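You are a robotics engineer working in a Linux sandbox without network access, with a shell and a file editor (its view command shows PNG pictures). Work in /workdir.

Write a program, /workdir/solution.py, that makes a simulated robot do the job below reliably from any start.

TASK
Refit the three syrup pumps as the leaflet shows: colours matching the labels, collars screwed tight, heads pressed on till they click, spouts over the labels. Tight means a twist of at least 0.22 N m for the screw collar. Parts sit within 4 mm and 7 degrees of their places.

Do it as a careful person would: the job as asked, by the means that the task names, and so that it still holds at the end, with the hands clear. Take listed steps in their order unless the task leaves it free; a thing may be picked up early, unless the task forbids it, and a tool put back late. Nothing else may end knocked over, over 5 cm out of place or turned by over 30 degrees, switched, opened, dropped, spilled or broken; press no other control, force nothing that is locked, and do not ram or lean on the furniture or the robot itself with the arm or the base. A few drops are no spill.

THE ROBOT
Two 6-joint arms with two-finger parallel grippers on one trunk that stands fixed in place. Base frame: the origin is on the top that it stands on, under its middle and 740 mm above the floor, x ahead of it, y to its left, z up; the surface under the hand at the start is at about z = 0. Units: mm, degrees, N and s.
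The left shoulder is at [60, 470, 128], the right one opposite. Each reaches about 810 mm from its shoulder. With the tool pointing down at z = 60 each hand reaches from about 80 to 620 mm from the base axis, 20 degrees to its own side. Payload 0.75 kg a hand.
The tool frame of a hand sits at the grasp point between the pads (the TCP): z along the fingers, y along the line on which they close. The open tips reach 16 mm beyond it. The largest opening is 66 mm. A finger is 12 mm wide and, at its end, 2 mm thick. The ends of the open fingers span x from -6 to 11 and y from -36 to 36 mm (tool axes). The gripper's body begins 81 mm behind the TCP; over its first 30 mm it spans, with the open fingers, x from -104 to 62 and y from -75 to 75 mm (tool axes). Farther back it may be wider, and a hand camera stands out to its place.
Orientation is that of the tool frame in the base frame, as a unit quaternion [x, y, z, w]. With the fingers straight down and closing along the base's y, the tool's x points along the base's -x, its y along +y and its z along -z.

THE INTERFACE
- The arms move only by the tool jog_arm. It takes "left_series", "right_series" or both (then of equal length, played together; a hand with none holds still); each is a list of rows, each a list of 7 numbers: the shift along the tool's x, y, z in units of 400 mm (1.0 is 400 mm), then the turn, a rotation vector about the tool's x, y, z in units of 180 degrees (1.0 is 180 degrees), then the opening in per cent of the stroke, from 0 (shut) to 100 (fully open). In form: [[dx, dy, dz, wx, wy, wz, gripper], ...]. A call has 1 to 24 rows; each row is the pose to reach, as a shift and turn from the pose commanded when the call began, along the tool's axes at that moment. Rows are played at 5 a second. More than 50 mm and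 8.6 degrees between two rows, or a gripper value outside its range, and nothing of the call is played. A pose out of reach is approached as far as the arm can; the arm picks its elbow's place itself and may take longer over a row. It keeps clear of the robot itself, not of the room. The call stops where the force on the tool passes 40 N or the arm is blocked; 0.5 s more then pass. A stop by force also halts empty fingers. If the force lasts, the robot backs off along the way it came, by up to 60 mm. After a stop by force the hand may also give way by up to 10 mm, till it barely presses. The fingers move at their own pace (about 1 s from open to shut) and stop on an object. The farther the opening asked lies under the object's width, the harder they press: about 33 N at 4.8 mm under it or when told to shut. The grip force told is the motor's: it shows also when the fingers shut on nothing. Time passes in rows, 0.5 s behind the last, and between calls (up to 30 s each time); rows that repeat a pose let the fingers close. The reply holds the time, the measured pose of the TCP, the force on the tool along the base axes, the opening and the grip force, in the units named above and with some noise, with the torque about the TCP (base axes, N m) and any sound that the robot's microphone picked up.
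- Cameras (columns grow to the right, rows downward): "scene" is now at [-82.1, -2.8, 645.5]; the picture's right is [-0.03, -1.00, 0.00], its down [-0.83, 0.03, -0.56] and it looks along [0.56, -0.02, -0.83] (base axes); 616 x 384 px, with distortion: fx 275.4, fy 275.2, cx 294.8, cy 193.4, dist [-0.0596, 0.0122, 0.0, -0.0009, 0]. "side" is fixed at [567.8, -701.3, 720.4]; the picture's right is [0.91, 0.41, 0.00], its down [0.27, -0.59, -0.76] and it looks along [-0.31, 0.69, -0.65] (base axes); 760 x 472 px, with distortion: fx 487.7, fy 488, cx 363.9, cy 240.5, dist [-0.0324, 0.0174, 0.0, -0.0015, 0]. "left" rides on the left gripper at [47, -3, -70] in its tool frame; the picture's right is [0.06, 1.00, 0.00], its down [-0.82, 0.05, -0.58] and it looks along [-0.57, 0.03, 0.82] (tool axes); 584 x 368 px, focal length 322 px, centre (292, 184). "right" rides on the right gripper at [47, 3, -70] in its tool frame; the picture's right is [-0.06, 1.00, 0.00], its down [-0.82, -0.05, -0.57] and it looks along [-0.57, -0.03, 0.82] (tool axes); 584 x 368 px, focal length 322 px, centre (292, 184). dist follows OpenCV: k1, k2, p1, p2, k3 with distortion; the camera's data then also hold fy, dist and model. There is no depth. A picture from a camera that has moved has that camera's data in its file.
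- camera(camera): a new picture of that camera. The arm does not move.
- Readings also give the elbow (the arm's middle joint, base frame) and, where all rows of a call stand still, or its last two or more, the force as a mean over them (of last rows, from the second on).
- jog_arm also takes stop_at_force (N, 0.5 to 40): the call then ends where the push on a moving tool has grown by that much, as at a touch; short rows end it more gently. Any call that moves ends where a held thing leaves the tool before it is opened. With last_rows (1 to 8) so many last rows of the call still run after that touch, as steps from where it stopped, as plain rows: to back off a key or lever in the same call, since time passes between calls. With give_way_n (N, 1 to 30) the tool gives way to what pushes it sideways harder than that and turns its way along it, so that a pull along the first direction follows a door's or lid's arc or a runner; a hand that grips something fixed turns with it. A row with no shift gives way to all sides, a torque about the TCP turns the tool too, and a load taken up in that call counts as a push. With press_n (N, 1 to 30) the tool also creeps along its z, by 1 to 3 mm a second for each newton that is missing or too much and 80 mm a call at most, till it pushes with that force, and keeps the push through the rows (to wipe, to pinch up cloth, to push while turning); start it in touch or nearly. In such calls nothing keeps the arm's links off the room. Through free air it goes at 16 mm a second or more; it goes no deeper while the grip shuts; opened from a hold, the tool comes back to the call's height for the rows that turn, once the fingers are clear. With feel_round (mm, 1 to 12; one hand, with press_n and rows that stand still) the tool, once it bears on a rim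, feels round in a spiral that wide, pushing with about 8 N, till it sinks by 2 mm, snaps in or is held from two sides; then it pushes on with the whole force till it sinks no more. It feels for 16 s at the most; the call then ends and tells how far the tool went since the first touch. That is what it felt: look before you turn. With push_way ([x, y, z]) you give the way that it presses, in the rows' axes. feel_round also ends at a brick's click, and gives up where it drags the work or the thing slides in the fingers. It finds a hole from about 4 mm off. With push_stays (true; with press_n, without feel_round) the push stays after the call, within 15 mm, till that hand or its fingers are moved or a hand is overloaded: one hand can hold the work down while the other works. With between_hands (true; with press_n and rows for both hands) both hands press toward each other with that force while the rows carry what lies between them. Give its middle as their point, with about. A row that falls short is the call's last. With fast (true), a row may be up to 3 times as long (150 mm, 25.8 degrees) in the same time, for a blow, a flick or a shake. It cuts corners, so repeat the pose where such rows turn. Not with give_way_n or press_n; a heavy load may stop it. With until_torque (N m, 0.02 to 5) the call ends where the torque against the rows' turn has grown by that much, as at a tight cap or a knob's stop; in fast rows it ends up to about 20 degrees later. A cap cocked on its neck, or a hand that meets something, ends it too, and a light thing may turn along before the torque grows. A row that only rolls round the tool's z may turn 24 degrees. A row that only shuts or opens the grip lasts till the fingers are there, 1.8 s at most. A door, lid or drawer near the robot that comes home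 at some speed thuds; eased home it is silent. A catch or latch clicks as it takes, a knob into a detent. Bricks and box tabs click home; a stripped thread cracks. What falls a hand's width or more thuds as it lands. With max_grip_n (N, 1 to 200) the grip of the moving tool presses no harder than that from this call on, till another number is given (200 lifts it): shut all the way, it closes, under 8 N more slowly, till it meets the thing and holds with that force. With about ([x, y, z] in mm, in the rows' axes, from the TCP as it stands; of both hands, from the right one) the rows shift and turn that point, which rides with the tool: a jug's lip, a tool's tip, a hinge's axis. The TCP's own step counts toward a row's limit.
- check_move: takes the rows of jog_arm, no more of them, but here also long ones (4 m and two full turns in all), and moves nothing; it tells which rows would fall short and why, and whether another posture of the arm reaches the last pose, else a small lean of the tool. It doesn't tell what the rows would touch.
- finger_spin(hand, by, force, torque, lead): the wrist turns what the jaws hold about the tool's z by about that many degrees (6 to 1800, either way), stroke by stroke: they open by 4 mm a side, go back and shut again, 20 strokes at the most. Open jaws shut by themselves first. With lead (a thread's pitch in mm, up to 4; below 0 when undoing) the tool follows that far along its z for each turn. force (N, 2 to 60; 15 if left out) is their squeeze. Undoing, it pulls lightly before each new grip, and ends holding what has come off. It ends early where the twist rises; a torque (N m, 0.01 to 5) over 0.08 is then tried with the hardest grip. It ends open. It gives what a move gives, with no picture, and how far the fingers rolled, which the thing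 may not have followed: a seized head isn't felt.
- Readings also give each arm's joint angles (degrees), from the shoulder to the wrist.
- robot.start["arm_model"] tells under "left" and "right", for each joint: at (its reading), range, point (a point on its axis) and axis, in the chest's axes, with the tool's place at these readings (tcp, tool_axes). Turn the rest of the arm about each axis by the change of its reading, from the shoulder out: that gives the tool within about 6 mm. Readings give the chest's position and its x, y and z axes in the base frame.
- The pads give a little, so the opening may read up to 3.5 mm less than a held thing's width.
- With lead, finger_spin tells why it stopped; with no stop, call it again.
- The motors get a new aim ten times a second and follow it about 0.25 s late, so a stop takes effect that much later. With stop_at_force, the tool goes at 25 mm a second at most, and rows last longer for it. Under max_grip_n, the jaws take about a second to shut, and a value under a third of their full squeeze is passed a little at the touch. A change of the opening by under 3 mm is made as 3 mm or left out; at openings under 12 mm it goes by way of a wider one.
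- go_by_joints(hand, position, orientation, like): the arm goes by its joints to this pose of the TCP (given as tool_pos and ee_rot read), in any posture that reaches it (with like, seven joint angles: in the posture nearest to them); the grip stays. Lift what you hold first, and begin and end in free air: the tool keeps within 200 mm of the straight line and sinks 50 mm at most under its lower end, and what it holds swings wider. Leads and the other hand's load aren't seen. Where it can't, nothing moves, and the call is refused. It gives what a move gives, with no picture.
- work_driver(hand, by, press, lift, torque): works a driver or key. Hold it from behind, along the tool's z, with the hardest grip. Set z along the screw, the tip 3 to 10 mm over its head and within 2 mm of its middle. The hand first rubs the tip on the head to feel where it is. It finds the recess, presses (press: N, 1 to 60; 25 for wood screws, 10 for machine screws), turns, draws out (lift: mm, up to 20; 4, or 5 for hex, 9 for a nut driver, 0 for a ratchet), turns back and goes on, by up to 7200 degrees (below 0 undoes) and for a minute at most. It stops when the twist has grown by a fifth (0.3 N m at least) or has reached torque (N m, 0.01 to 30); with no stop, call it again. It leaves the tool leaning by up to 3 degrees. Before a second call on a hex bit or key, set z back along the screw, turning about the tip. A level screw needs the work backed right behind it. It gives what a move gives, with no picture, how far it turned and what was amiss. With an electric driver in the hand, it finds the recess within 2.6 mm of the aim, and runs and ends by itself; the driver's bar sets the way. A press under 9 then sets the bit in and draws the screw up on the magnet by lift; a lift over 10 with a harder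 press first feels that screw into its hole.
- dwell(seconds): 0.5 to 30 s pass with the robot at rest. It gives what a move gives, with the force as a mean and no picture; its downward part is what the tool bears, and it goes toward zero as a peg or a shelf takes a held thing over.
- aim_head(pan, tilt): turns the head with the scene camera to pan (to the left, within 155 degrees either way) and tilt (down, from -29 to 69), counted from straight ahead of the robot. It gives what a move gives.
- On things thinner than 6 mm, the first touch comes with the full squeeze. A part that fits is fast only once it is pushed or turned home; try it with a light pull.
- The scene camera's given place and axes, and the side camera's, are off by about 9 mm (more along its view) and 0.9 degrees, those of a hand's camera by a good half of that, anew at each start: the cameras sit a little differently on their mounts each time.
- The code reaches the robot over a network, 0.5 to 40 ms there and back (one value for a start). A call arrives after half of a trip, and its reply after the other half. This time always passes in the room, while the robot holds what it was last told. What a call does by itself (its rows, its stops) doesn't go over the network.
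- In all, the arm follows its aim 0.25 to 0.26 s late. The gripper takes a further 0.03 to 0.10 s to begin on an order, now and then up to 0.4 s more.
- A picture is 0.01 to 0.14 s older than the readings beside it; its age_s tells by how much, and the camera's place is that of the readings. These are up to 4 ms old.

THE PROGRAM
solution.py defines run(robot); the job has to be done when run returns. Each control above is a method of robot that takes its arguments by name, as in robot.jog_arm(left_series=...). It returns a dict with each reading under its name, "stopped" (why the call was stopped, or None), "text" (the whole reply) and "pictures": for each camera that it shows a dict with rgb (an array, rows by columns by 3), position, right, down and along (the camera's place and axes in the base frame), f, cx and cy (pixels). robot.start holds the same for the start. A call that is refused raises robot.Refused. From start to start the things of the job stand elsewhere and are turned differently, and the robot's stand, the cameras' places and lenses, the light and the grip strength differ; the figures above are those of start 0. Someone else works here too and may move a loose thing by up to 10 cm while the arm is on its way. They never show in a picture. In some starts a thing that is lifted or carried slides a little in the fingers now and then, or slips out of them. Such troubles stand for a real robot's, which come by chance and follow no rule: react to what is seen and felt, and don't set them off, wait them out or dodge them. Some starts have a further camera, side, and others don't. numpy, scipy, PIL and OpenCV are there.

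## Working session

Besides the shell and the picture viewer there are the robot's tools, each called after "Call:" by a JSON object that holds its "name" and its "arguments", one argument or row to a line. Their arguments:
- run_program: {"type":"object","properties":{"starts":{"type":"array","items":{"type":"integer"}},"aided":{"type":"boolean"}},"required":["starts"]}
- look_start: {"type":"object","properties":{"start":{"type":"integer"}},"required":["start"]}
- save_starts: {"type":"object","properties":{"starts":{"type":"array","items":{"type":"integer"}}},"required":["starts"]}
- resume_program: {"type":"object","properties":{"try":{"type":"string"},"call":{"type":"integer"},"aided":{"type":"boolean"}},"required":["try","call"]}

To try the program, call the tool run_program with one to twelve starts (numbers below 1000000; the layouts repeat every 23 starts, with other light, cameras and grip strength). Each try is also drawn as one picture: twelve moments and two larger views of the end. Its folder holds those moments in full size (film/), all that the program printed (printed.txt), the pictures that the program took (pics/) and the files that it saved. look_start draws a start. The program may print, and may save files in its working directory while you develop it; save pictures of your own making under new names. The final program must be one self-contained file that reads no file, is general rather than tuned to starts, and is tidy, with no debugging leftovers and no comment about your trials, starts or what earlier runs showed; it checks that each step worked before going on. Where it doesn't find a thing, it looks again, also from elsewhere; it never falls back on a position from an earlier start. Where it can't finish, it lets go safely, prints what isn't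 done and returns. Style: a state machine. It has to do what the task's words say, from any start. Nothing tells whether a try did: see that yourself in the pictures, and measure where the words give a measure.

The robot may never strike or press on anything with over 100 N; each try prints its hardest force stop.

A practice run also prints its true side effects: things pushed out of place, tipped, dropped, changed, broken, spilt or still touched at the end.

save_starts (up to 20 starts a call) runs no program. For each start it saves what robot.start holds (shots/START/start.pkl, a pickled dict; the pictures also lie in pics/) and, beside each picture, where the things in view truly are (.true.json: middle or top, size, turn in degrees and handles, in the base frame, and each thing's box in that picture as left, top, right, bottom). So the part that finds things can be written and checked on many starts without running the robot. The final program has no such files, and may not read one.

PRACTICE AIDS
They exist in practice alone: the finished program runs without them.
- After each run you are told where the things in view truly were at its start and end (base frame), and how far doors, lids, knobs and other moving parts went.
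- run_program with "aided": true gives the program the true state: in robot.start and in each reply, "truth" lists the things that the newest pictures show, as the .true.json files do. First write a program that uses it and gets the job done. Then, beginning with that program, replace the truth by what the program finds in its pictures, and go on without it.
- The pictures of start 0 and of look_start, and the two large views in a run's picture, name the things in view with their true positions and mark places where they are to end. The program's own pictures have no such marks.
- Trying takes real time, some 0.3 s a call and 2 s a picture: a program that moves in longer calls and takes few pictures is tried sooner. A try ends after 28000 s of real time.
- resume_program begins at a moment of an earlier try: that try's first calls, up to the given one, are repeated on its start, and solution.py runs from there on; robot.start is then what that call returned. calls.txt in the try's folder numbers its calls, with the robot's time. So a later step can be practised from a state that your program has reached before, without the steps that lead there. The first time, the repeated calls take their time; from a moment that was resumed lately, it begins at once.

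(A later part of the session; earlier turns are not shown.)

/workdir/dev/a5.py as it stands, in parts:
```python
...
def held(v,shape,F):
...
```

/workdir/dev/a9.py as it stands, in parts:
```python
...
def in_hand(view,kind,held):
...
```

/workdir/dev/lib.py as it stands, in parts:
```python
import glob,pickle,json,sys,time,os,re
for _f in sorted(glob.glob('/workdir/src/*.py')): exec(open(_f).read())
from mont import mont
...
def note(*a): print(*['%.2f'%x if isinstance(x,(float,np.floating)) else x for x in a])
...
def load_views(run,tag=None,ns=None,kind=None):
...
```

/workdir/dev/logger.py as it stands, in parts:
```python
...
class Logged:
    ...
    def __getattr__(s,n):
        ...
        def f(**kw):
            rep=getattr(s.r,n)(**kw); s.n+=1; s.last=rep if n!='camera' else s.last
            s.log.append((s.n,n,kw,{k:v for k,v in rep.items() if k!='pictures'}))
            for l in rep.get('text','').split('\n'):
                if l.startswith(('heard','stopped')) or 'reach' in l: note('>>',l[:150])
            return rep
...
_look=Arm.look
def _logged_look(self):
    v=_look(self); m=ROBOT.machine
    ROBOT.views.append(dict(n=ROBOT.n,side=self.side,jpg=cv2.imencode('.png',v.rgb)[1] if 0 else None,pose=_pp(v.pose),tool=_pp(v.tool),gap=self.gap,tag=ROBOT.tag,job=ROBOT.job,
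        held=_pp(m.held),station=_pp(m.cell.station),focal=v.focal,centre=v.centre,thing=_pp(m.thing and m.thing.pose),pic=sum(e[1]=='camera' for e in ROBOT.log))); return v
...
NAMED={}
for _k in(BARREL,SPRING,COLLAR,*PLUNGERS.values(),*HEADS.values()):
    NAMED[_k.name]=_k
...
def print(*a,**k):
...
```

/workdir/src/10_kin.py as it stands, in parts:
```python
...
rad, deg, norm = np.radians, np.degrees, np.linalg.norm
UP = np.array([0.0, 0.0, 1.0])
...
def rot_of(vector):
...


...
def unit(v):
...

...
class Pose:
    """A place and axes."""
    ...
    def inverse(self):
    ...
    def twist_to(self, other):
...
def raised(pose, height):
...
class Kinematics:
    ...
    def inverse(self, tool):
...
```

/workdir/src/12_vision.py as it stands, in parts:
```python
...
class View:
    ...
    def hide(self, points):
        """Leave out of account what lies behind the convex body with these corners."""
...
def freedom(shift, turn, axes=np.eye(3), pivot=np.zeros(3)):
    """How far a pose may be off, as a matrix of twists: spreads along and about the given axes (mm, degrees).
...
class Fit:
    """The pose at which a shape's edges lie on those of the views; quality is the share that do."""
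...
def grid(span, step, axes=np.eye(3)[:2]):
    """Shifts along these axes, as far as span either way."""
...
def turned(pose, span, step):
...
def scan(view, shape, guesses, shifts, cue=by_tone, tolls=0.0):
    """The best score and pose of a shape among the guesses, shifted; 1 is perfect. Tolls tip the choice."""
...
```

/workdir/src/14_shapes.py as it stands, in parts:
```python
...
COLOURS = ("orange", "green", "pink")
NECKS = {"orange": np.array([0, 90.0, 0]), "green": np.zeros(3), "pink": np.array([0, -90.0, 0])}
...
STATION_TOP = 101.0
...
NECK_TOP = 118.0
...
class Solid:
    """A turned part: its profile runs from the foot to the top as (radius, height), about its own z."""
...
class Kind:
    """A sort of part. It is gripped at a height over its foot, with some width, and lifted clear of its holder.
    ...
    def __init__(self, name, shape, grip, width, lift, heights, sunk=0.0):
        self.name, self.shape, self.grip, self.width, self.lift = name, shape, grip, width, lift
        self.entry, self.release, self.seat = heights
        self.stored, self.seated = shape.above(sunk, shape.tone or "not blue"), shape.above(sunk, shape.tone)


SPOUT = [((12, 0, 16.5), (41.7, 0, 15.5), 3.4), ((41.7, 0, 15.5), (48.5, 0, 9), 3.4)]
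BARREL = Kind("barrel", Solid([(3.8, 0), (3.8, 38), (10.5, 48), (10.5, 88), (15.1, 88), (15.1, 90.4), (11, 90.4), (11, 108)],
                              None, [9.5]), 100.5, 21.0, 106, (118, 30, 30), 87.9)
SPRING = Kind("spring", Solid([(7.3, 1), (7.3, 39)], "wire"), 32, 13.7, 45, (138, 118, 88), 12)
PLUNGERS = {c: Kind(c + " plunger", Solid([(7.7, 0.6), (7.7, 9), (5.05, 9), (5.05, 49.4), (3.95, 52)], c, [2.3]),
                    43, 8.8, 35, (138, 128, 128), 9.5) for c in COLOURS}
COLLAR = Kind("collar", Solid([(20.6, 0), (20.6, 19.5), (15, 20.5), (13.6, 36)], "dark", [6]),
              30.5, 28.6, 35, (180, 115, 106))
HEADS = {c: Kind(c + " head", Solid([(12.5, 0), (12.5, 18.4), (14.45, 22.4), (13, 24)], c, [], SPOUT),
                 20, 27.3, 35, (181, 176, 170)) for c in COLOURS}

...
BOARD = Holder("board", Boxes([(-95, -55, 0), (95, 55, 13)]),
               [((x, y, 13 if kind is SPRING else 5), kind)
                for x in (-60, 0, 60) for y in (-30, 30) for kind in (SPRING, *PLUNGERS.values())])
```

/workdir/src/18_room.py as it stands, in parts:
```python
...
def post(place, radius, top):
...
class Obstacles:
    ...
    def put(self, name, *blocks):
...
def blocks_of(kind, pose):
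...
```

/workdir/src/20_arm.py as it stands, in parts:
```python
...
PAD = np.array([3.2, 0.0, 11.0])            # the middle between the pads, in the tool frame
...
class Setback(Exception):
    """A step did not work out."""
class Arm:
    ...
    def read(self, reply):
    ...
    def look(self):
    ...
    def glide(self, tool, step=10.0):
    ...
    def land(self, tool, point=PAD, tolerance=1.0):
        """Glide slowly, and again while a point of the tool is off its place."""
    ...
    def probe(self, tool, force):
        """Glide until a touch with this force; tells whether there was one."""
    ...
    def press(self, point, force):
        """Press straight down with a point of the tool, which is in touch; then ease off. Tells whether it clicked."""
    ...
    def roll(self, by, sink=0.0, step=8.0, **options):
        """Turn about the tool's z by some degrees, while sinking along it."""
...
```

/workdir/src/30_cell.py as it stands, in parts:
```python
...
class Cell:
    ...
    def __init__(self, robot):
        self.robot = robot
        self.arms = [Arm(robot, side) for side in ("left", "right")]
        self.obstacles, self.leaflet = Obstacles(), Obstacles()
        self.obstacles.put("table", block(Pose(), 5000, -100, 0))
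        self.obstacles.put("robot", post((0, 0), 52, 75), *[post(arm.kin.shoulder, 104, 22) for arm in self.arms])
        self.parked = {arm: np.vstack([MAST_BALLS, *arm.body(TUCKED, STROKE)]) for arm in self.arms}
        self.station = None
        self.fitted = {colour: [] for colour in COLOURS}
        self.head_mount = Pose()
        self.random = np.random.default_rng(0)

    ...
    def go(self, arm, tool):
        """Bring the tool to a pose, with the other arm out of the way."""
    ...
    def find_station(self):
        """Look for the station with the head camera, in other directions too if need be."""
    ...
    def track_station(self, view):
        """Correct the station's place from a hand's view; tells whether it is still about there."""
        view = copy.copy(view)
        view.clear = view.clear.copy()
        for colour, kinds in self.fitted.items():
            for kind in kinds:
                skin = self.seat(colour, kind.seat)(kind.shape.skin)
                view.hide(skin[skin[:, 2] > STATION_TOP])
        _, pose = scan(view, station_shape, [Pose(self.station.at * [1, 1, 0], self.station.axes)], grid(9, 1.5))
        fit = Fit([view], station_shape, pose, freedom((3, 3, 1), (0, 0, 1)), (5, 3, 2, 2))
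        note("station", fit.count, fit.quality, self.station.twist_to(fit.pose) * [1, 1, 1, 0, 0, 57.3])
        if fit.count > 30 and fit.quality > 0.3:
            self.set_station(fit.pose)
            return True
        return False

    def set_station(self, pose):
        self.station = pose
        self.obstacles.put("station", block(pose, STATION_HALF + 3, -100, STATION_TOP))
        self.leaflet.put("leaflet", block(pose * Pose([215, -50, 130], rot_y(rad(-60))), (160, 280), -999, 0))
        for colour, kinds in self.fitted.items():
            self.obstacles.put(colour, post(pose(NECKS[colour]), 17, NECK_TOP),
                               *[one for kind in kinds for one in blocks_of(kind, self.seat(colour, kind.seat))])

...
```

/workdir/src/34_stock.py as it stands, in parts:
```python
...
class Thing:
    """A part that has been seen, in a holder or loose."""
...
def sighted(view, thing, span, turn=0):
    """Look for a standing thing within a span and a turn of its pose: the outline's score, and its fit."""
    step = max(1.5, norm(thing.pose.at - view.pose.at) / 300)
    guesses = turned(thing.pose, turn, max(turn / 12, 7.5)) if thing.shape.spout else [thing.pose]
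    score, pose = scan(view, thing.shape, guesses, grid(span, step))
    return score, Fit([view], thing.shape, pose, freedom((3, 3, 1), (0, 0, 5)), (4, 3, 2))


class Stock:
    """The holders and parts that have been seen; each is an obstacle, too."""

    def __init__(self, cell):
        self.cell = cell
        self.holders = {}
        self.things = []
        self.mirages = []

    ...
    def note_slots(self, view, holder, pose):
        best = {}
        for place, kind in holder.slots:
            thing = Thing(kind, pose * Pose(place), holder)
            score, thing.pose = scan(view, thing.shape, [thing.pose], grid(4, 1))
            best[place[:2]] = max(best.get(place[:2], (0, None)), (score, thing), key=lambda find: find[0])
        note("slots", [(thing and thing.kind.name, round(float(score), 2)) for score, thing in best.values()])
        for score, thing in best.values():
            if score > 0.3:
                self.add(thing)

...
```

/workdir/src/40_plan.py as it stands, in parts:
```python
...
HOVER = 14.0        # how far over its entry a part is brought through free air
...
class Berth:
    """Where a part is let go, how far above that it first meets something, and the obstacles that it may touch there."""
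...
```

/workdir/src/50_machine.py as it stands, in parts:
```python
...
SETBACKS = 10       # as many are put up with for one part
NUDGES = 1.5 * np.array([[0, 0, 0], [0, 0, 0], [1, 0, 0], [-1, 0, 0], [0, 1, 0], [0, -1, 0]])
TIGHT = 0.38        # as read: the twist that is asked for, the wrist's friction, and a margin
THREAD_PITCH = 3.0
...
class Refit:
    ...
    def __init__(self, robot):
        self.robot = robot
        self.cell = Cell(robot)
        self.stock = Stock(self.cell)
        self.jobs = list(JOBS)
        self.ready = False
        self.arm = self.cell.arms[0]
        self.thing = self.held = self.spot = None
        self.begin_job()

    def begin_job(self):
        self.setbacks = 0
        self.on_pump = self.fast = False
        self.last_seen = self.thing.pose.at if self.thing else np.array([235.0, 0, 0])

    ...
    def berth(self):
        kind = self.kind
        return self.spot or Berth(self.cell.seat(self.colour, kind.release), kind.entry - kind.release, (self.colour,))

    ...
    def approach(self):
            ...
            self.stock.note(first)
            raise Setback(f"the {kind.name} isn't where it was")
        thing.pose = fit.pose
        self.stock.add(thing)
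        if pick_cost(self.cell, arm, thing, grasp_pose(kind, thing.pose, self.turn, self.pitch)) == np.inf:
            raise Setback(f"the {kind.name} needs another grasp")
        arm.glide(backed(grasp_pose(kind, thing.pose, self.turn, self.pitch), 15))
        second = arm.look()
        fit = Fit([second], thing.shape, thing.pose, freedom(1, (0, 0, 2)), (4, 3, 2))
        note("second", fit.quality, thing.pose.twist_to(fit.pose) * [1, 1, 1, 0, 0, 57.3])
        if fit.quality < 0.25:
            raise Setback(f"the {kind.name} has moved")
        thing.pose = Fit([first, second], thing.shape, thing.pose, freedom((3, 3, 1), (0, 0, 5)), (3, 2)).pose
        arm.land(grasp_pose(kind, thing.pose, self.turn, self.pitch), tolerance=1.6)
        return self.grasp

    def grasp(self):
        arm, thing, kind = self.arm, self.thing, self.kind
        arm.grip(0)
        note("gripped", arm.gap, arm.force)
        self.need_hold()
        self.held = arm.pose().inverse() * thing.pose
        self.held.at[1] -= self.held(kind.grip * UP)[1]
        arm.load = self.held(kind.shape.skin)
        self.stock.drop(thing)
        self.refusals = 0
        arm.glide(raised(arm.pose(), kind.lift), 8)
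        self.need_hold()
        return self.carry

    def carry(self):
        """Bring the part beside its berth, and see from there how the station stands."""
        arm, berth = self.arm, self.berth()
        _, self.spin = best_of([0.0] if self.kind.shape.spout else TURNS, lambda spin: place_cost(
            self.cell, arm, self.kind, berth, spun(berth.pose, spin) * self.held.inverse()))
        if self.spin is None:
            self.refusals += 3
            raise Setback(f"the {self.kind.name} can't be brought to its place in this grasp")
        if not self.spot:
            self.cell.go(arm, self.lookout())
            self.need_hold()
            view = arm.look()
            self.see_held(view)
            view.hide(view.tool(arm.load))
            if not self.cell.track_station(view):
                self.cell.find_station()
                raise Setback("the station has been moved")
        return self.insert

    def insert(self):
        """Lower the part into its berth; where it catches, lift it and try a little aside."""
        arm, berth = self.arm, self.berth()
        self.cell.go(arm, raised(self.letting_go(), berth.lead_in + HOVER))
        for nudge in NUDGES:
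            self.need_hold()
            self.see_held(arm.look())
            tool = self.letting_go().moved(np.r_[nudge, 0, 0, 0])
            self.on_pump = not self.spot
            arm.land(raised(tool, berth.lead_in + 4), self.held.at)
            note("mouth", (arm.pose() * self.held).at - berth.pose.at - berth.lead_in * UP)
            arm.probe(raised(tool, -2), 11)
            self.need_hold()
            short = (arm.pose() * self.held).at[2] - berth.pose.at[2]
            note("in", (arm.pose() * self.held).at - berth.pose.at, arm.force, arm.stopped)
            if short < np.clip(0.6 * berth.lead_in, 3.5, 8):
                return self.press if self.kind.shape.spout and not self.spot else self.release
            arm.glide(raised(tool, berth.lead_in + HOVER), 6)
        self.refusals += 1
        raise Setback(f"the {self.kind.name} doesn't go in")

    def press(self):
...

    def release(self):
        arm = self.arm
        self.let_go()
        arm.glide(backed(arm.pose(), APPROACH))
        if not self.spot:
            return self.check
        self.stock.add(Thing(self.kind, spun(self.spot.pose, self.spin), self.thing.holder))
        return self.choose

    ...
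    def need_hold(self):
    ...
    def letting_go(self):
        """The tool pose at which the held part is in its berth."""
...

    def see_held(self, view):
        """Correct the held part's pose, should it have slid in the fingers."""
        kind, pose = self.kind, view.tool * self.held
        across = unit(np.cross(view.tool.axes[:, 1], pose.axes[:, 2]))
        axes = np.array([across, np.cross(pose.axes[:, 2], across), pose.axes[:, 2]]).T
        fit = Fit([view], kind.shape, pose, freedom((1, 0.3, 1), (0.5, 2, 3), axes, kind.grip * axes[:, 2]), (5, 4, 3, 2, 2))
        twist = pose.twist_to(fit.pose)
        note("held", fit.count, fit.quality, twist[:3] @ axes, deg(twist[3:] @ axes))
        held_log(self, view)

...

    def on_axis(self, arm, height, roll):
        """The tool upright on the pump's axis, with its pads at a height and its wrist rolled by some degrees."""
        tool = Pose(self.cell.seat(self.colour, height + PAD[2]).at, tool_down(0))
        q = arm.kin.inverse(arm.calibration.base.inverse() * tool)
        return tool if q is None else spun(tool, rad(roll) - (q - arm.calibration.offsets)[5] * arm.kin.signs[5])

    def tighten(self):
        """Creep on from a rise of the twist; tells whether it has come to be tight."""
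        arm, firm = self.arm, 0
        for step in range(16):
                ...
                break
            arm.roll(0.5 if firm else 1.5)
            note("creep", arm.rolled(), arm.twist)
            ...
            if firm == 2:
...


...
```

View /workdir/pics/a.png

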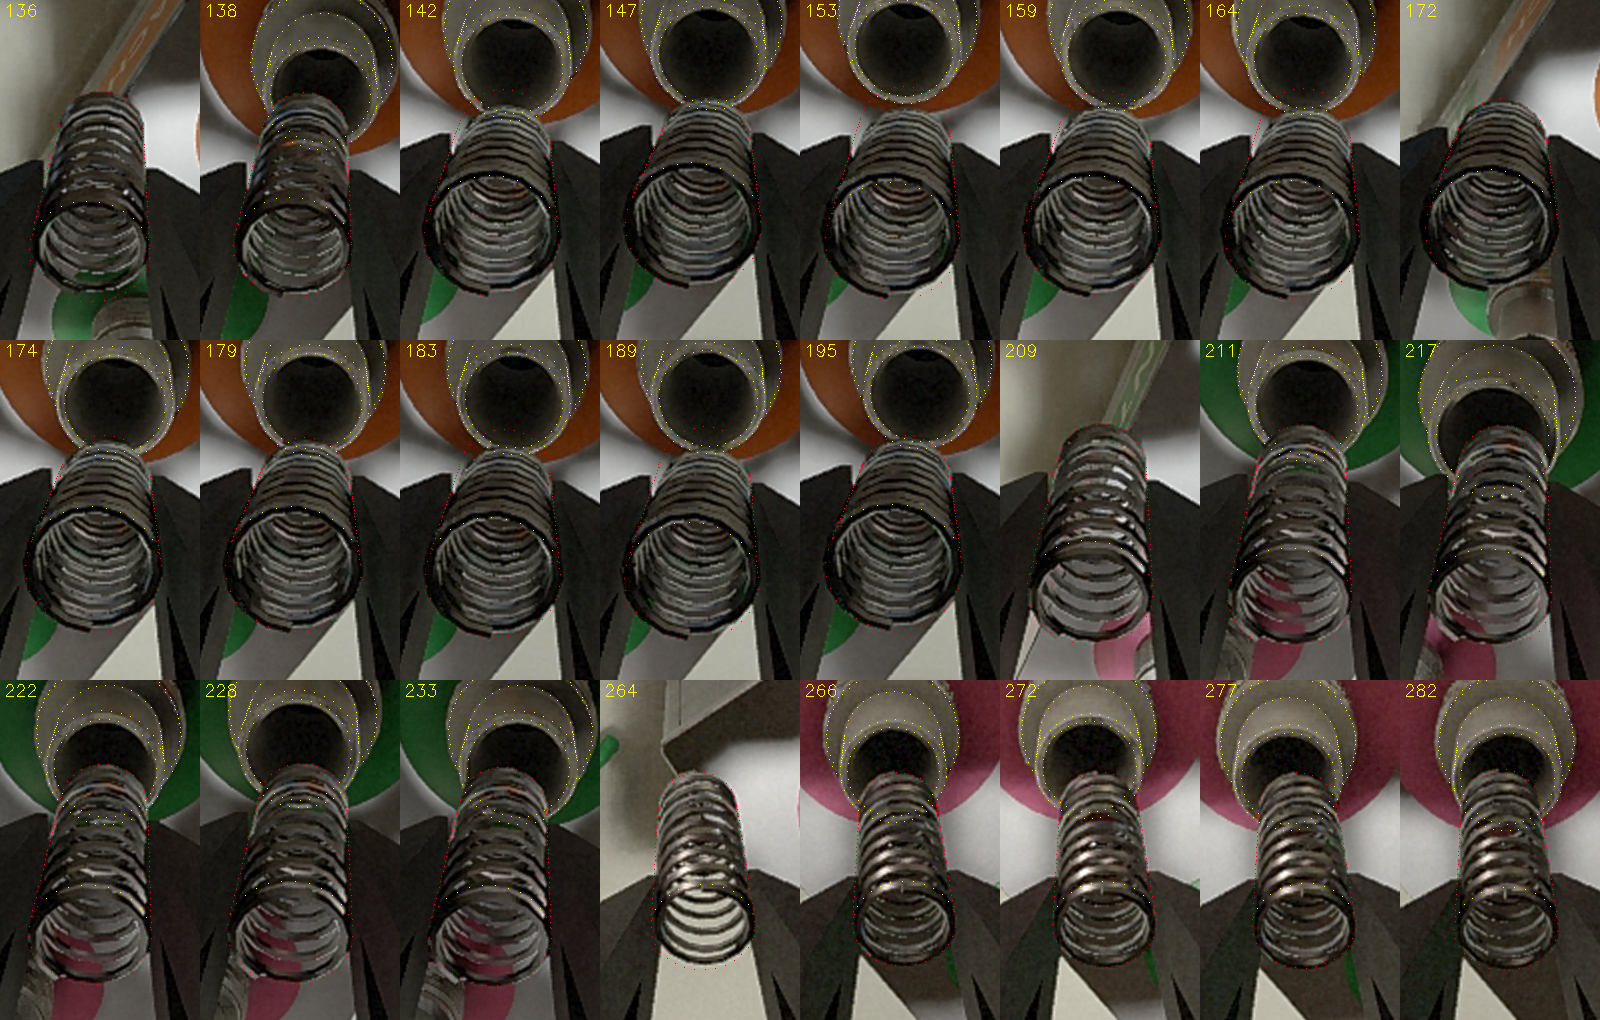

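```bash
cd /workdir && cat > dev/ed.py <<'E'
def sub(f,a,b):
    f='/workdir/src/'+f if '/' not in f else f
    s=open(f).read(); assert s.count(a)==1,(f,s.count(a),a); open(f,'w').write(s.replace(a,b))
def between(f,a,b,new):
    f='/workdir/src/'+f if '/' not in f else f
    s=open(f).read(); assert s.count(a)==1,(f,s.count(a),a); i=s.index(a); j=s.index(b,i+1) if b else len(s); open(f,'w').write(s[:i]+new+s[j:])
K,V,S,C,R,A,L,T,P,M='10_kin.py 12_vision.py 14_shapes.py 16_calib.py 18_room.py 20_arm.py 30_cell.py 34_stock.py 40_plan.py 50_machine.py'.split()
E
cd dev && python3 - <<'E'
from ed import *
sub(S,'''SPRING = Kind("spring", Solid([(7.3, 1), (7.3, 39)], "wire")''','''SPRING = Kind("spring", Solid([(7.5, 0.5), (7.5, 39.5)], "wire")''')
sub(S,'''BARREL = Kind("barrel",''','''NECK = Kind("neck", Solid([(16.1, STATION_TOP), (16.1, NECK_TOP)], None, [11]), 0, 0, 0, (0, 0, 0))
BARREL = Kind("barrel",''')
sub(S,"20, 27.3, 35, (181, 176, 170))","20, 27.3, 35, (181, 177, 170))")
sub(S,'''        self.stored, self.seated =''','''        self.cue, self.depth_spread = (by_tone, 0.2) if shape.tone == "wire" else (by_grain, 1.0)
        self.stored, self.seated =''')
sub(L,"self.fitted = {colour: [] for colour in COLOURS}","self.fitted = {colour: [NECK] for colour in COLOURS}")
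sub(L,'''            self.obstacles.put(colour, post(pose(NECKS[colour]), 17, NECK_TOP),
                               *[one for kind in kinds for one in blocks_of(kind, self.seat(colour, kind.seat))])''',
'''            self.obstacles.put(colour, *[one for kind in kinds for one in blocks_of(kind, self.seat(colour, kind.seat))])''')
sub(L,"view.hide(skin[skin[:, 2] > STATION_TOP])","view.hide(skin[skin[:, 2] >= STATION_TOP - 2])")
sub(T,"freedom((3, 3, 1), (0, 0, 5)), (4, 3, 2))\n\n\nclass","freedom((3, 3, thing.kind.depth_spread), (0, 0, 5)), (4, 3, 2))\n\n\nclass")
sub(T,"            thing = Thing(kind, pose * Pose(place), holder)\n","            thing = Thing(kind, Pose(pose.at * [1, 1, 0], pose.axes) * Pose(place), holder)\n")
sub(M,"fit = Fit([second], thing.shape, thing.pose, freedom(1, (0, 0, 2)), (4, 3, 2))","spread = freedom((2, 2, kind.depth_spread), (0, 0, 4))\n        fit = Fit([second], thing.shape, thing.pose, spread, (4, 3, 2))")
sub(M,"thing.pose = Fit([first, second], thing.shape, thing.pose, freedom((3, 3, 1), (0, 0, 5)), (3, 2)).pose","thing.pose = Fit([first, second], thing.shape, fit.pose, spread, (3, 2)).pose")
sub(M,'''NUDGES = 1.5 * np.array([[0, 0, 0], [0, 0, 0], [1, 0, 0], [-1, 0, 0], [0, 1, 0], [0, -1, 0]])
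TIGHT = 0.38 ''','''NUDGES = 1.6 * np.array([(0, 0), (0, 0), (-1, 0), (1, 0), (0, 1), (0, -1), (-2, 0), (2, 0)])
TIGHT = 0.36 ''')
sub(M,'''        self.setbacks = 0
''','''        self.setbacks = self.refusals = 0
        self.aside = np.zeros(3)
''')
sub(M,'''        return self.spot or Berth(self.cell.seat(self.colour, kind.release), kind.entry - kind.release, (self.colour,))''',
'''        pose = Pose(self.aside) * self.cell.seat(self.colour, kind.release)
        return self.spot or Berth(pose, kind.entry - kind.release, (self.colour,))''')
sub(M,"self.thing = self.held = self.spot = None","self.thing = self.held = self.spot = self.spin = self.seen = None")
sub(M,'''            self.see_held(view)
            view.hide(view.tool(arm.load))
            if not self.cell.track_station(view):
                self.cell.find_station()
                raise Setback("the station has been moved")
''','''            self.see_held(view)
            if not self.cell.track_station(view):
                self.cell.find_station()
                raise Setback("the station has been moved")
            self.see_mouth(view)
''')
between(M,"    def insert(self):","    def release(self):",'''    def insert(self):
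        """Lower the part into its berth; where it catches, lift it and try a little aside."""
        arm = self.arm
        self.cell.go(arm, raised(self.letting_go(), self.berth().lead_in + HOVER))
        for nudge in NUDGES:
            self.need_hold()
            view = arm.look()
            self.see_held(view)
            self.see_mouth(view)
            tool, lead_in = self.letting_go(), self.berth().lead_in
            tool.at += unit(tool.axes[:, :2].T * [1, 1, 0]).T @ nudge
            self.on_pump = not self.spot
            arm.land(raised(tool, lead_in + 4), self.held.at)
            note("mouth", (arm.pose() * self.held).at - self.berth().pose.at - lead_in * UP, self.aside)
            if self.press_on(tool) if self.kind.shape.spout and not self.spot else self.lower(tool, lead_in):
                return self.release
            arm.glide(raised(tool, lead_in + HOVER), 6)
        self.refusals += 1
        raise Setback(f"the {self.kind.name} doesn't go in")

''')
between(M,"    def see_held(self, view):","    def on_axis(",'''    def lower(self, tool, lead_in):
        """Feel the way past the entry, and then on to the berth; tells whether the part got there."""
        arm = self.arm
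        stages = [(lead_in - 7, 4.2)] * int(lead_in > 10 and self.kind is not COLLAR) + [(-2, np.clip(0.6 * lead_in, 5.5, 10))]
        for height, slack in stages:
            arm.probe(raised(tool, height), 10)
            self.need_hold()
            note("in", height, (arm.pose() * self.held).at - self.berth().pose.at, arm.force, arm.stopped and "STOP")
            if (arm.pose() * self.held).at[2] > self.berth().pose.at[2] + height + slack:
                return False
        return True

    def press_on(self, tool):
        """Set the head on its plunger and press; tells whether it clicked."""
        arm = self.arm
        arm.probe(raised(tool, -4), 10)
        note("in", (arm.pose() * self.held).at - self.berth().pose.at, arm.force, arm.stopped and "STOP")
        for force in (15, 20):
            self.need_hold()
            self.fast = arm.press(PAD, force)
            note("pressed", force, self.fast, (arm.pose() * self.held).at - self.berth().pose.at, arm.gap)
            if self.fast:
                arm.press(PAD, 10)
                break
        return self.fast

    def see_held(self, view):
        """Correct the held part's pose, should it have slid in the fingers; then hide it in the view."""
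        score, fit = in_hand(view, self.kind, view.tool * self.held)
        twist = (view.tool * self.held).twist_to(fit.pose)
        note("held", score, fit.quality, twist[:3] @ view.tool.axes, deg(twist[3:] @ view.tool.axes))
        if score > 0.3:
            self.hold(view.tool.inverse() * fit.pose)
        view.hide(view.tool(self.arm.load))

    def hold(self, pose):
        self.held, self.arm.load = pose, pose(self.kind.shape.skin)

    def see_mouth(self, view):
        """Find how far aside of its place that stands which the part has to go into or onto."""
        guide = {BARREL: NECK, HEADS[self.colour]: PLUNGERS[self.colour]}.get(self.kind, BARREL)
        seat = self.cell.seat(self.colour, guide.seat)
        score, pose = scan(view, guide.seated, [seat], grid(3, 0.5), by_grain)
        fit = Fit([view], guide.seated, pose, freedom((1, 1, 0.3), 0), (3, 2, 2))
        note("guide", score, fit.count, fit.quality, fit.pose.at - seat.at)
        if score > 0.4 and fit.count > 35 and not self.spot:
            self.aside = (fit.pose.at - seat.at) * [1, 1, 0]

    def on_the_pump(self, view):
        """The pose of the job's part on its pump, or None if the view doesn't show it there."""
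        kind = self.kind
        self.cell.track_station(view)
        seat = self.cell.seat(self.colour, kind.seat)
        if kind is SPRING:
            return seat
        guesses = turned(seat, 45, 3) if kind.shape.spout else [seat]
        shifts = np.array(list(itertools.product((-1, 0, 1), (-1, 0, 1), np.arange(-6, 20, 0.7))))
        score, pose = scan(view, kind.seated, guesses, shifts, by_grain)
        fit = Fit([view], kind.seated, pose, freedom((0.7, 0.7, 1), (0, 0, 3)), (3, 2, 2))
        note("on pump", score, fit.count, fit.quality)
        return fit.pose

''')
sub(M,'''        self.held = arm.pose().inverse() * thing.pose
        self.held.at[1] -= self.held(kind.grip * UP)[1]
        arm.load = self.held(kind.shape.skin)
''','''        held = arm.pose().inverse() * thing.pose
        self.hold(Pose([0, -held(kind.grip * UP)[1], 0]) * held)
''')
sub(M,"arm.roll(0.5 if firm else 1.5)","arm.roll(0.2 if firm else 0.8 if arm.twist > 0.2 else 1.5)")
sub(T,'''class Stock:''','''def in_hand(view, kind, pose):
    """Look for a held part, which may have slid along its axis or tipped between the pads: a score, and its fit."""
    view = copy.copy(view)
    view.clear = np.ones_like(view.clear)
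    side, up = view.tool.axes[:, 1], pose.axes[:, 2]
    across = unit(np.cross(side, up))
    axes = np.array([across, np.cross(up, across), up])
    pivot, tilts = Pose(pose(kind.grip * UP)), np.arange(-15, 15.1, 1.5)
    guesses = [pivot * Pose(axes=rot_of(side * rad(tilt))) * pivot.inverse() * pose for tilt in tilts]
    shifts = np.array(list(itertools.product(np.arange(-3, 3.1, 0.5), (-0.5, 0, 0.5), np.arange(-14, 14.1, 0.7))))
    tolls = (0.015 * shifts[:, 0] ** 2 + 0.008 * np.hypot(2, tilts[:, None])
             + 0.02 / kind.depth_spread ** 0.5 * np.log1p(shifts[:, 2] ** 2))
    score, pose = scan(view, kind.shape, guesses, shifts @ axes, kind.cue, tolls)
    spread = freedom((0.5, 0.3, kind.depth_spread), (0.5, 1.5, 3), axes.T, kind.grip * up)
    return score, Fit([view], kind.shape, pose, spread, (3, 2, 2))


class Stock:''')
sub('/workdir/dev/logger.py',"for _k in(BARREL,","for _k in(NECK,BARREL,")
sub('/workdir/dev/logger.py',"if l.startswith(('heard','stopped')) or 'reach' in l: note('>>',l[:150])","if l.startswith(('heard','stopped')) and 'as much as was asked' not in l or 'reach' in l: note('>>',l[:150])")
sub('/workdir/dev/logger.py',"v=_look(self); m=ROBOT.machine","v=_look(self); m=ROBOT.machine")
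E
cat > a11.py <<'E'
from lib import *
np.set_printoptions(precision=1)
for v in load_views(sys.argv[1],'approach',kind='spring'):
    th=Thing(SPRING,Pose(v.thing.at*[1,1,0]+13*UP),BOARD); s,f=sighted(v,th,15); f2=Fit([v],th.shape,f.pose,freedom((3,3,5),0),(4,3,2))
    print(v.n,'%.2f %.2f'%(s,f.quality),f.pose.at,f2.pose.at)
for v in load_views(sys.argv[1],'carry insert',kind='spring'):
    p=v.tool*v.held; s,f=in_hand(v,SPRING,p); t=p.twist_to(f.pose); print(v.n,'%.2f %.2f'%(s,f.quality),t[:3]@v.tool.axes,deg(t[3:]@v.tool.axes))
E
python3 a11.py 18; cd ..; ./build.sh dev/logger.py
```

```text
129 0.99 0.82 [130.6 226.   13. ] [130.6 226.6  14.4]
131 1.00 0.79 [130.6 225.9  13.1] [130.6 226.4  14.4]
202 0.96 0.84 [123.8 166.6  13.1] [123.4 167.2  15.1]
204 0.93 0.78 [123.8 167.   13. ] [123.7 167.2  13.2]
244 0.85 0.71 [117.5 109.7  13. ] [117.5 110.   12.6]
255 0.88 0.79 [117.3 108.5  13. ] [117.3 108.1  13.9]
257 0.90 0.63 [117.2 109.5  12.9] [117.1 111.8   9.8]
136 0.51 0.51 [-2.6 -0.1  0. ] [ 0.2 -3.6 -1.2]
138 0.48 0.41 [-2.3  0.1  0. ] [-0.3 -2.  -0.4]
142 0.63 0.47 [-5.3 -0.1 -8.2] [  0.2 -10.7   0.8]
147 0.66 0.64 [-6.8  0.1 -8.4] [ -0.1 -13.3   0.3]
153 0.51 0.47 [-7.7  0.3 -0.5] [ -0.3 -12.5  -0.1]
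159 0.44 0.43 [-7.6  0.3 -0.6] [ -0.4 -12.   -1.4]
164 0.50 0.47 [-7.   0.1 -0.6] [ -0.  -11.7   0.2]
172 0.67 0.59 [-6.1  0.1 -9.8] [  0.2 -12.4   1.6]
174 0.63 0.61 [-5.6 -0.1 -9.1] [  0.3 -12.1   1.2]
179 0.38 0.40 [-1.9  0.1 -0.1] [-0.3 -1.  -0.3]
183 0.50 0.57 [-7.1 -0.  -1.2] [  0.1 -11.1   0.7]
189 0.51 0.49 [-8.2  0.2 -1.4] [ -0.1 -13.4   0.3]
195 0.48 0.47 [-7.5  0.  -1.2] [  0.1 -11.7   0.9]
209 0.49 0.46 [-4.9 -0.  -0.3] [-0.4 -7.4 -2.2]
211 0.57 0.42 [-3.5  0.1 -2.7] [ 0.4 -1.9  0. ]
217 0.46 0.36 [-4.5  0.  -0.9] [-0.1 -6.8 -0.5]
222 0.38 0.39 [-4.8  0.3 -0.2] [-0.7 -6.6 -2.9]
228 0.43 0.38 [-4.9  0.2 -0.3] [-0.1 -8.2  0.2]
233 0.42 0.32 [-4.7  0.  -0.3] [-0.1 -8.  -0.4]
264 0.72 0.54 [-1.8  0.1  0.2] [ 0.4 -0.8  0.2]
266 0.61 0.58 [-1.8  0.2  0.2] [ 0.5 -2.   1.2]
272 0.60 0.59 [-1.5  0.4  0.2] [ 0.3 -1.5  0.9]
277 0.61 0.49 [-1.2  0.3  0.1] [ 0.2 -1.3  0.1]
282 0.53 0.50 [-0.7  0.1  0.1] [ 0.3 -0.4  0.1]
```

Call:
{"name": "run_program", "arguments": {
  "starts": [1,2,20,22]
}}

```text
start 1: the program ran to its end; ended at 349 s after 247 calls; force stops 0; side effects: none; picture: runs/019_start1/film.png
truly, at the start (base frame, mm): pump barrel middle [408.0, 223.0, 66.0], turned -71.0 degrees; pump spring middle [289.0, 372.0, 33.0], turned -91.0 degrees; orange plunger middle [228.0, 313.0, 31.0], turned -91.0 degrees; pump barrel middle [428.0, 166.0, 66.0], turned -71.0 degrees; pump spring middle [288.0, 312.0, 33.0], turned -91.0 degrees; green plunger middle [227.0, 253.0, 31.0], turned -91.0 degrees; pump barrel middle [447.0, 109.0, 66.0], turned -71.0 degrees; pump spring middle [287.0, 252.0, 33.0], turned -91.0 degrees; pink plunger middle [229.0, 373.0, 31.0], turned -91.0 degrees; screw collar middle [199.0, -225.0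, 18.0], turned 81.0 degrees; orange pump head middle [417.0, -317.0, 12.0], turned -91.0 degrees; screw collar middle [80.0, -196.0, 18.0], turned 122.0 degrees; green pump head middle [356.0, -83.0, 12.0], turned -72.0 degrees; screw collar middle [90.0, -320.0, 18.0], turned 103.0 degrees; pink pump head middle [336.0, -252.0, 12.0], turned -44.0 degrees; drying stand middle [428.0, 166.0, 50.0], turned -71.0 degrees
truly, at the end (base frame, mm): pump barrel middle [235.0, 91.0, 84.0], turned -96.0 degrees; pump spring middle [236.0, 0.0, 108.0], turned -132.0 degrees; orange plunger middle [226.0, 314.0, 31.0], turned -91.0 degrees; pump barrel middle [235.0, 0.0, 84.0], turned -122.0 degrees; pump spring middle [251.0, 206.0, 15.0], turned -122.0 degrees; green plunger middle [226.0, 254.0, 31.0], turned -90.0 degrees; pump barrel middle [235.0, -89.0, 84.0], turned -115.0 degrees; pump spring middle [235.0, 92.0, 108.0], turned -96.0 degrees; pink plunger middle [227.0, 374.0, 31.0], turned -91.0 degrees; screw collar middle [199.0, -225.0, 18.0], turned 81.0 degrees; orange pump head middle [417.0, -317.0, 12.0], turned -91.0 degrees; screw collar middle [80.0, -196.0, 18.0], turned 122.0 degrees; green pump head middle [356.0, -83.0, 12.0], turned -72.0 degrees; screw collar middle [90.0, -320.0, 18.0], turned 103.0 degrees; pink pump head middle [336.0, -252.0, 12.0], turned -44.0 degrees; peg board middle [256.0, 313.0, 13.0], turned -91.0 degrees
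insert: the left arm can't reach
carry: the barrel can't be brought to its place in this grasp
carry: the left arm was stopped: stopped in row 8 (left hand): the held thing left the tool; the commanded pose is now the measured one
approach: the spring isn't where it was
approach: the left arm was stopped: stopped in row 6 (left hand): the arm was blocked (upper arm on something outside); the commanded pose is now the measured one
approach: the left arm was stopped: stopped in row 1 (left hand): the arm was blocked (upper arm on something outside); the commanded pose is now the measured one
approach: the left arm was stopped: stopped in row 3 (left hand): the arm was blocked; the commanded pose is now the measured one
approach: the left arm was stopped: stopped in row 2 (left hand): the arm was blocked (upper arm on something outside); the commanded pose is now the measured one
approach: the left arm was stopped: stopped in row 2 (left hand): the arm was blocked (upper arm on something outside); the commanded pose is now the measured one
approach: the left arm was stopped: stopped in row 2 (left hand): the arm was blocked (upper arm on something outside); the commanded pose is now the measured one
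approach: the left arm was stopped: stopped in row 2 (left hand): the arm was blocked (upper arm on something outside); the commanded pose is now the measured one
approach: the left arm was stopped: stopped in row 2 (left hand): the arm was blocked (upper arm on something outside); the commanded pose is now the measured one
approach: the left arm was stopped: stopped in row 2 (left hand): the arm was blocked (upper arm on something outside); the commanded pose is now the measured one
Not done: spring (pink pump), orange plunger (orange pump), green plunger (green pump), pink plunger (pink pump), collar (orange pump), collar (green pump), collar (pink pump), orange head (orange pump), green head (green pump), pink head (pink pump)
calls 247 real 177 cpu 33

start 2: the program ran to its end; ended at 75 s after 53 calls; force stops 0; side effects: none; picture: runs/019_start2/film.png
truly, at the start (base frame, mm): pump barrel middle [363.0, 240.0, 66.0], turned -59.0 degrees; pump spring middle [234.0, 360.0, 33.0], turned -82.0 degrees; orange plunger middle [183.0, 292.0, 31.0], turned -82.0 degrees; pump barrel middle [394.0, 189.0, 66.0], turned -59.0 degrees; pump spring middle [242.0, 301.0, 33.0], turned -82.0 degrees; green plunger middle [191.0, 233.0, 31.0], turned -82.0 degrees; pump barrel middle [425.0, 137.0, 66.0], turned -59.0 degrees; pump spring middle [251.0, 242.0, 33.0], turned -82.0 degrees; pink plunger middle [175.0, 352.0, 31.0], turned -82.0 degrees; screw collar middle [128.0, -205.0, 18.0], turned 78.0 degrees; orange pump head middle [355.0, -367.0, 12.0], turned -94.0 degrees; screw collar middle [206.0, -203.0, 18.0], turned 89.0 degrees; green pump head middle [301.0, -221.0, 12.0], turned -52.0 degrees; screw collar middle [100.0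, -339.0, 18.0], turned 125.0 degrees; pink pump head middle [396.0, -253.0, 12.0], turned -98.0 degrees; drying stand middle [394.0, 189.0, 50.0], turned -59.0 degrees
truly, at the end (base frame, mm): pump barrel middle [363.0, 240.0, 66.0], turned -59.0 degrees; pump spring middle [234.0, 360.0, 33.0], turned -82.0 degrees; orange plunger middle [183.0, 292.0, 31.0], turned -82.0 degrees; pump barrel middle [394.0, 189.0, 66.0], turned -59.0 degrees; pump spring middle [242.0, 301.0, 33.0], turned -82.0 degrees; green plunger middle [191.0, 233.0, 31.0], turned -82.0 degrees; pump barrel middle [425.0, 137.0, 66.0], turned -59.0 degrees; pump spring middle [251.0, 242.0, 33.0], turned -82.0 degrees; pink plunger middle [175.0, 352.0, 31.0], turned -82.0 degrees; screw collar middle [128.0, -205.0, 18.0], turned 78.0 degrees; orange pump head middle [355.0, -367.0, 12.0], turned -94.0 degrees; screw collar middle [206.0, -203.0, 18.0], turned 89.0 degrees; green pump head middle [301.0, -221.0, 12.0], turned -52.0 degrees; screw collar middle [100.0, -339.0, 18.0], turned 125.0 degrees; pink pump head middle [396.0, -253.0, 12.0], turned -98.0 degrees; syrup station middle [235.0, 0.0, 59.0], turned -90.0 degrees
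Traceback (most recent call last):
  File "solution.py", line 1848, in run
    else: m=robot.machine=Refit(robot); m.run(m.prepare)
                                        ~~~~~^^^^^^^^^^^
  File "solution.py", line 1367, in run
    state = state()
  File "solution.py", line 1391, in prepare
    self.cell.calibrate(arm)
    ~~~~~~~~~~~~~~~~~~~^^^^^
  File "solution.py", line 1066, in calibrate
    view = arm.look()
  File "solution.py", line 1810, in _logged_look
    v=_look(self); m=ROBOT.machine
  File "solution.py", line 757, in look
    return self.mounted(view, self.calibration.tool(self.calibration.joints_of(view.reported)), self.gap)
                              ~~~~~~~~~~~~~~~~~~~~~^^^^^^^^^^^^^^^^^^^^^^^^^^^^^^^^^^^^^^^^^^^
  File "solution.py", line 584, in tool
    return self.base * self.kin.forward(joints + self.offsets)
                                        ~~~~~~~^~~~~~~~~~~~~~
TypeError: unsupported operand type(s) for +: 'NoneType' and 'float'
calls 53 real 31 cpu 4

start 20: the program ran to its end; ended at 729 s after 479 calls; force stops 0; side effects: none; picture: runs/019_start20/film.png
truly, at the start (base frame, mm): pump barrel middle [359.0, 291.0, 66.0], turned -67.0 degrees; pump spring middle [60.0, 263.0, 33.0], turned -84.0 degrees; orange plunger middle [7.0, 197.0, 31.0], turned -84.0 degrees; pump barrel middle [383.0, 236.0, 66.0], turned -67.0 degrees; pump spring middle [67.0, 204.0, 33.0], turned -84.0 degrees; green plunger middle [14.0, 137.0, 31.0], turned -84.0 degrees; pump barrel middle [407.0, 181.0, 66.0], turned -67.0 degrees; pump spring middle [74.0, 144.0, 33.0], turned -84.0 degrees; pink plunger middle [1.0, 257.0, 31.0], turned -84.0 degrees; screw collar middle [80.0, -196.0, 18.0], turned 89.0 degrees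; orange pump head middle [332.0, -293.0, 12.0], turned -139.0 degrees; screw collar middle [145.0, -204.0, 18.0], turned 70.0 degrees; green pump head middle [308.0, -178.0, 12.0], turned -116.0 degrees; screw collar middle [170.0, -351.0, 18.0], turned 104.0 degrees; pink pump head middle [143.0, -135.0, 12.0], turned -73.0 degrees; drying stand middle [383.0, 236.0, 50.0], turned -67.0 degrees
truly, at the end (base frame, mm): pump barrel middle [185.0, 141.0, 84.0], turned -86.0 degrees; pump spring middle [186.0, -41.0, 108.0], turned -80.0 degrees; orange plunger middle [185.0, 141.0, 154.0], turned -51.0 degrees; pump barrel middle [185.0, 49.0, 84.0], turned -119.0 degrees; pump spring middle [186.0, 141.0, 108.0], turned -69.0 degrees; green plunger middle [185.0, 50.0, 154.0], turned -77.0 degrees; pump barrel middle [185.0, -41.0, 84.0], turned -113.0 degrees; pump spring middle [185.0, 48.0, 108.0], turned -69.0 degrees; pink plunger middle [186.0, -41.0, 154.0], turned -24.0 degrees; screw collar middle [185.0, 140.0, 124.0], turned 89.0 degrees; orange pump head middle [332.0, -293.0, 12.0], turned -139.0 degrees; screw collar middle [185.0, 50.0, 124.0], turned 22.0 degrees; green pump head middle [308.0, -178.0, 12.0], turned -116.0 degrees; screw collar middle [170.0, -351.0, 18.0], turned 104.0 degrees; pink pump head middle [143.0, -135.0, 12.0], turned -73.0 degrees; drying stand middle [382.0, 237.0, 50.0], turned -66.0 degrees
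grasp: the collar isn't between the fingers
grasp: the collar isn't between the fingers
grasp: the collar isn't between the fingers
grasp: the collar isn't between the fingers
grasp: the collar isn't between the fingers
grasp: the collar isn't between the fingers
grasp: the collar isn't between the fingers
grasp: the collar isn't between the fingers
grasp: the collar isn't between the fingers
grasp: the collar isn't between the fingers
Not done: collar (pink pump), orange head (orange pump), green head (green pump), pink head (pink pump)
calls 479 real 504 cpu 50

start 22: the program ran to its end; ended at 700 s after 415 calls; force stops 0; side effects: none; picture: runs/019_start22/film.png
truly, at the start (base frame, mm): pump barrel middle [24.0, -251.0, 66.0], turned 102.0 degrees; pump spring middle [212.0, -361.0, 33.0], turned 97.0 degrees; orange plunger middle [264.0, -294.0, 31.0], turned 97.0 degrees; pump barrel middle [11.0, -192.0, 66.0], turned 102.0 degrees; pump spring middle [204.0, -302.0, 33.0], turned 97.0 degrees; green plunger middle [256.0, -235.0, 31.0], turned 97.0 degrees; pump barrel middle [-1.0, -134.0, 66.0], turned 102.0 degrees; pump spring middle [197.0, -242.0, 33.0], turned 97.0 degrees; pink plunger middle [271.0, -354.0, 31.0], turned 97.0 degrees; screw collar middle [293.0, 183.0, 18.0], turned -59.0 degrees; orange pump head middle [-10.0, 279.0, 12.0], turned 63.0 degrees; screw collar middle [207.0, 276.0, 18.0], turned -82.0 degrees; green pump head middle [73.0, 206.0, 12.0], turned 121.0 degrees; screw collar middle [284.0, 411.0, 18.0], turned -105.0 degrees; pink pump head middle [120.0, 272.0, 12.0], turned 86.0 degrees; syrup station middle [165.0, 0.0, 59.0], turned 90.0 degrees
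truly, at the end (base frame, mm): pump barrel middle [164.0, 90.0, 84.0], turned -17.0 degrees; pump spring middle [228.0, -48.0, 20.0], turned 160.0 degrees; orange plunger middle [263.0, -295.0, 31.0], turned 97.0 degrees; pump barrel middle [164.0, -90.0, 84.0], turned 79.0 degrees; pump spring middle [165.0, -1.0, 108.0], turned 128.0 degrees; green plunger middle [255.0, -235.0, 31.0], turned 97.0 degrees; pump barrel middle [165.0, -1.0, 84.0], turned 105.0 degrees; pump spring middle [164.0, -91.0, 108.0], turned 122.0 degrees; pink plunger middle [271.0, -354.0, 31.0], turned 97.0 degrees; screw collar middle [293.0, 183.0, 18.0], turned -59.0 degrees; orange pump head middle [-10.0, 279.0, 12.0], turned 63.0 degrees; screw collar middle [207.0, 276.0, 18.0], turned -82.0 degrees; green pump head middle [73.0, 206.0, 12.0], turned 121.0 degrees; screw collar middle [284.0, 411.0, 18.0], turned -105.0 degrees; pink pump head middle [120.0, 272.0, 12.0], turned 86.0 degrees; peg board middle [233.0, -299.0, 13.0], turned 97.0 degrees
carry: the right arm was stopped: stopped in row 14 (right hand): the held thing left the tool; the commanded pose is now the measured one
approach: the spring isn't where it was
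search: the right arm has no free way
approach: the spring isn't where it was
approach: the spring isn't where it was
approach: the spring isn't where it was
approach: the spring isn't where it was
approach: the spring isn't where it was
search: the right arm has no free way
approach: the spring isn't where it was
search: the right arm has no free way
Not done: spring (pink pump), orange plunger (orange pump), green plunger (green pump), pink plunger (pink pump), collar (orange pump), collar (green pump), collar (pink pump), orange head (orange pump), green head (green pump), pink head (pink pump)
calls 415 real 370 cpu 76
```

```bash
cd /workdir/runs; ls -d 019*; for d in 019*; do echo $d; grep '!!' $d/notes.txt | cut -c1-150; done
```

```text
019_start1
019_start2
019_start20
019_start22
019_start1
114 !! insert: the left arm can't reach
115 !! carry: the barrel can't be brought to its place in this grasp
157 !! carry: the left arm was stopped: stopped in row 8 (left hand): the held thing left the tool; the commanded pose is now the measured one
211 !! approach: the spring isn't where it was
218 !! approach: the left arm was stopped: stopped in row 6 (left hand): the arm was blocked (upper arm on something outside); the commanded pose is n
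223 !! approach: the left arm was stopped: stopped in row 1 (left hand): the arm was blocked (upper arm on something outside); the commanded pose is n
226 !! approach: the left arm was stopped: stopped in row 3 (left hand): the arm was blocked; the commanded pose is now the measured one
229 !! approach: the left arm was stopped: stopped in row 2 (left hand): the arm was blocked (upper arm on something outside); the commanded pose is n
232 !! approach: the left arm was stopped: stopped in row 2 (left hand): the arm was blocked (upper arm on something outside); the commanded pose is n
235 !! approach: the left arm was stopped: stopped in row 2 (left hand): the arm was blocked (upper arm on something outside); the commanded pose is n
238 !! approach: the left arm was stopped: stopped in row 2 (left hand): the arm was blocked (upper arm on something outside); the commanded pose is n
241 !! approach: the left arm was stopped: stopped in row 2 (left hand): the arm was blocked (upper arm on something outside); the commanded pose is n
244 !! approach: the left arm was stopped: stopped in row 2 (left hand): the arm was blocked (upper arm on something outside); the commanded pose is n
247 !! Not done: spring (pink pump), orange plunger (orange pump), green plunger (green pump), pink plunger (pink pump), collar (orange pump), collar 
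247 !! calls 247 real 177 cpu 33
019_start2
53 !! calls 53 real 31 cpu 4
019_start20
382 !! grasp: the collar isn't between the fingers
392 !! grasp: the collar isn't between the fingers
403 !! grasp: the collar isn't between the fingers
413 !! grasp: the collar isn't between the fingers
423 !! grasp: the collar isn't between the fingers
434 !! grasp: the collar isn't between the fingers
444 !! grasp: the collar isn't between the fingers
455 !! grasp: the collar isn't between the fingers
465 !! grasp: the collar isn't between the fingers
475 !! grasp: the collar isn't between the fingers
479 !! Not done: collar (pink pump), orange head (orange pump), green head (green pump), pink head (pink pump)
479 !! calls 479 real 504 cpu 50
019_start22
183 !! carry: the right arm was stopped: stopped in row 14 (right hand): the held thing left the tool; the commanded pose is now the measured one
225 !! approach: the spring isn't where it was
265 !! search: the right arm has no free way
278 !! approach: the spring isn't where it was
293 !! approach: the spring isn't where it was
315 !! approach: the spring isn't where it was
328 !! approach: the spring isn't where it was
338 !! approach: the spring isn't where it was
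369 !! search: the right arm has no free way
382 !! approach: the spring isn't where it was
412 !! search: the right arm has no free way
415 !! Not done: spring (pink pump), orange plunger (orange pump), green plunger (green pump), pink plunger (pink pump), collar (orange pump), collar 
415 !! calls 415 real 370 cpu 76
```

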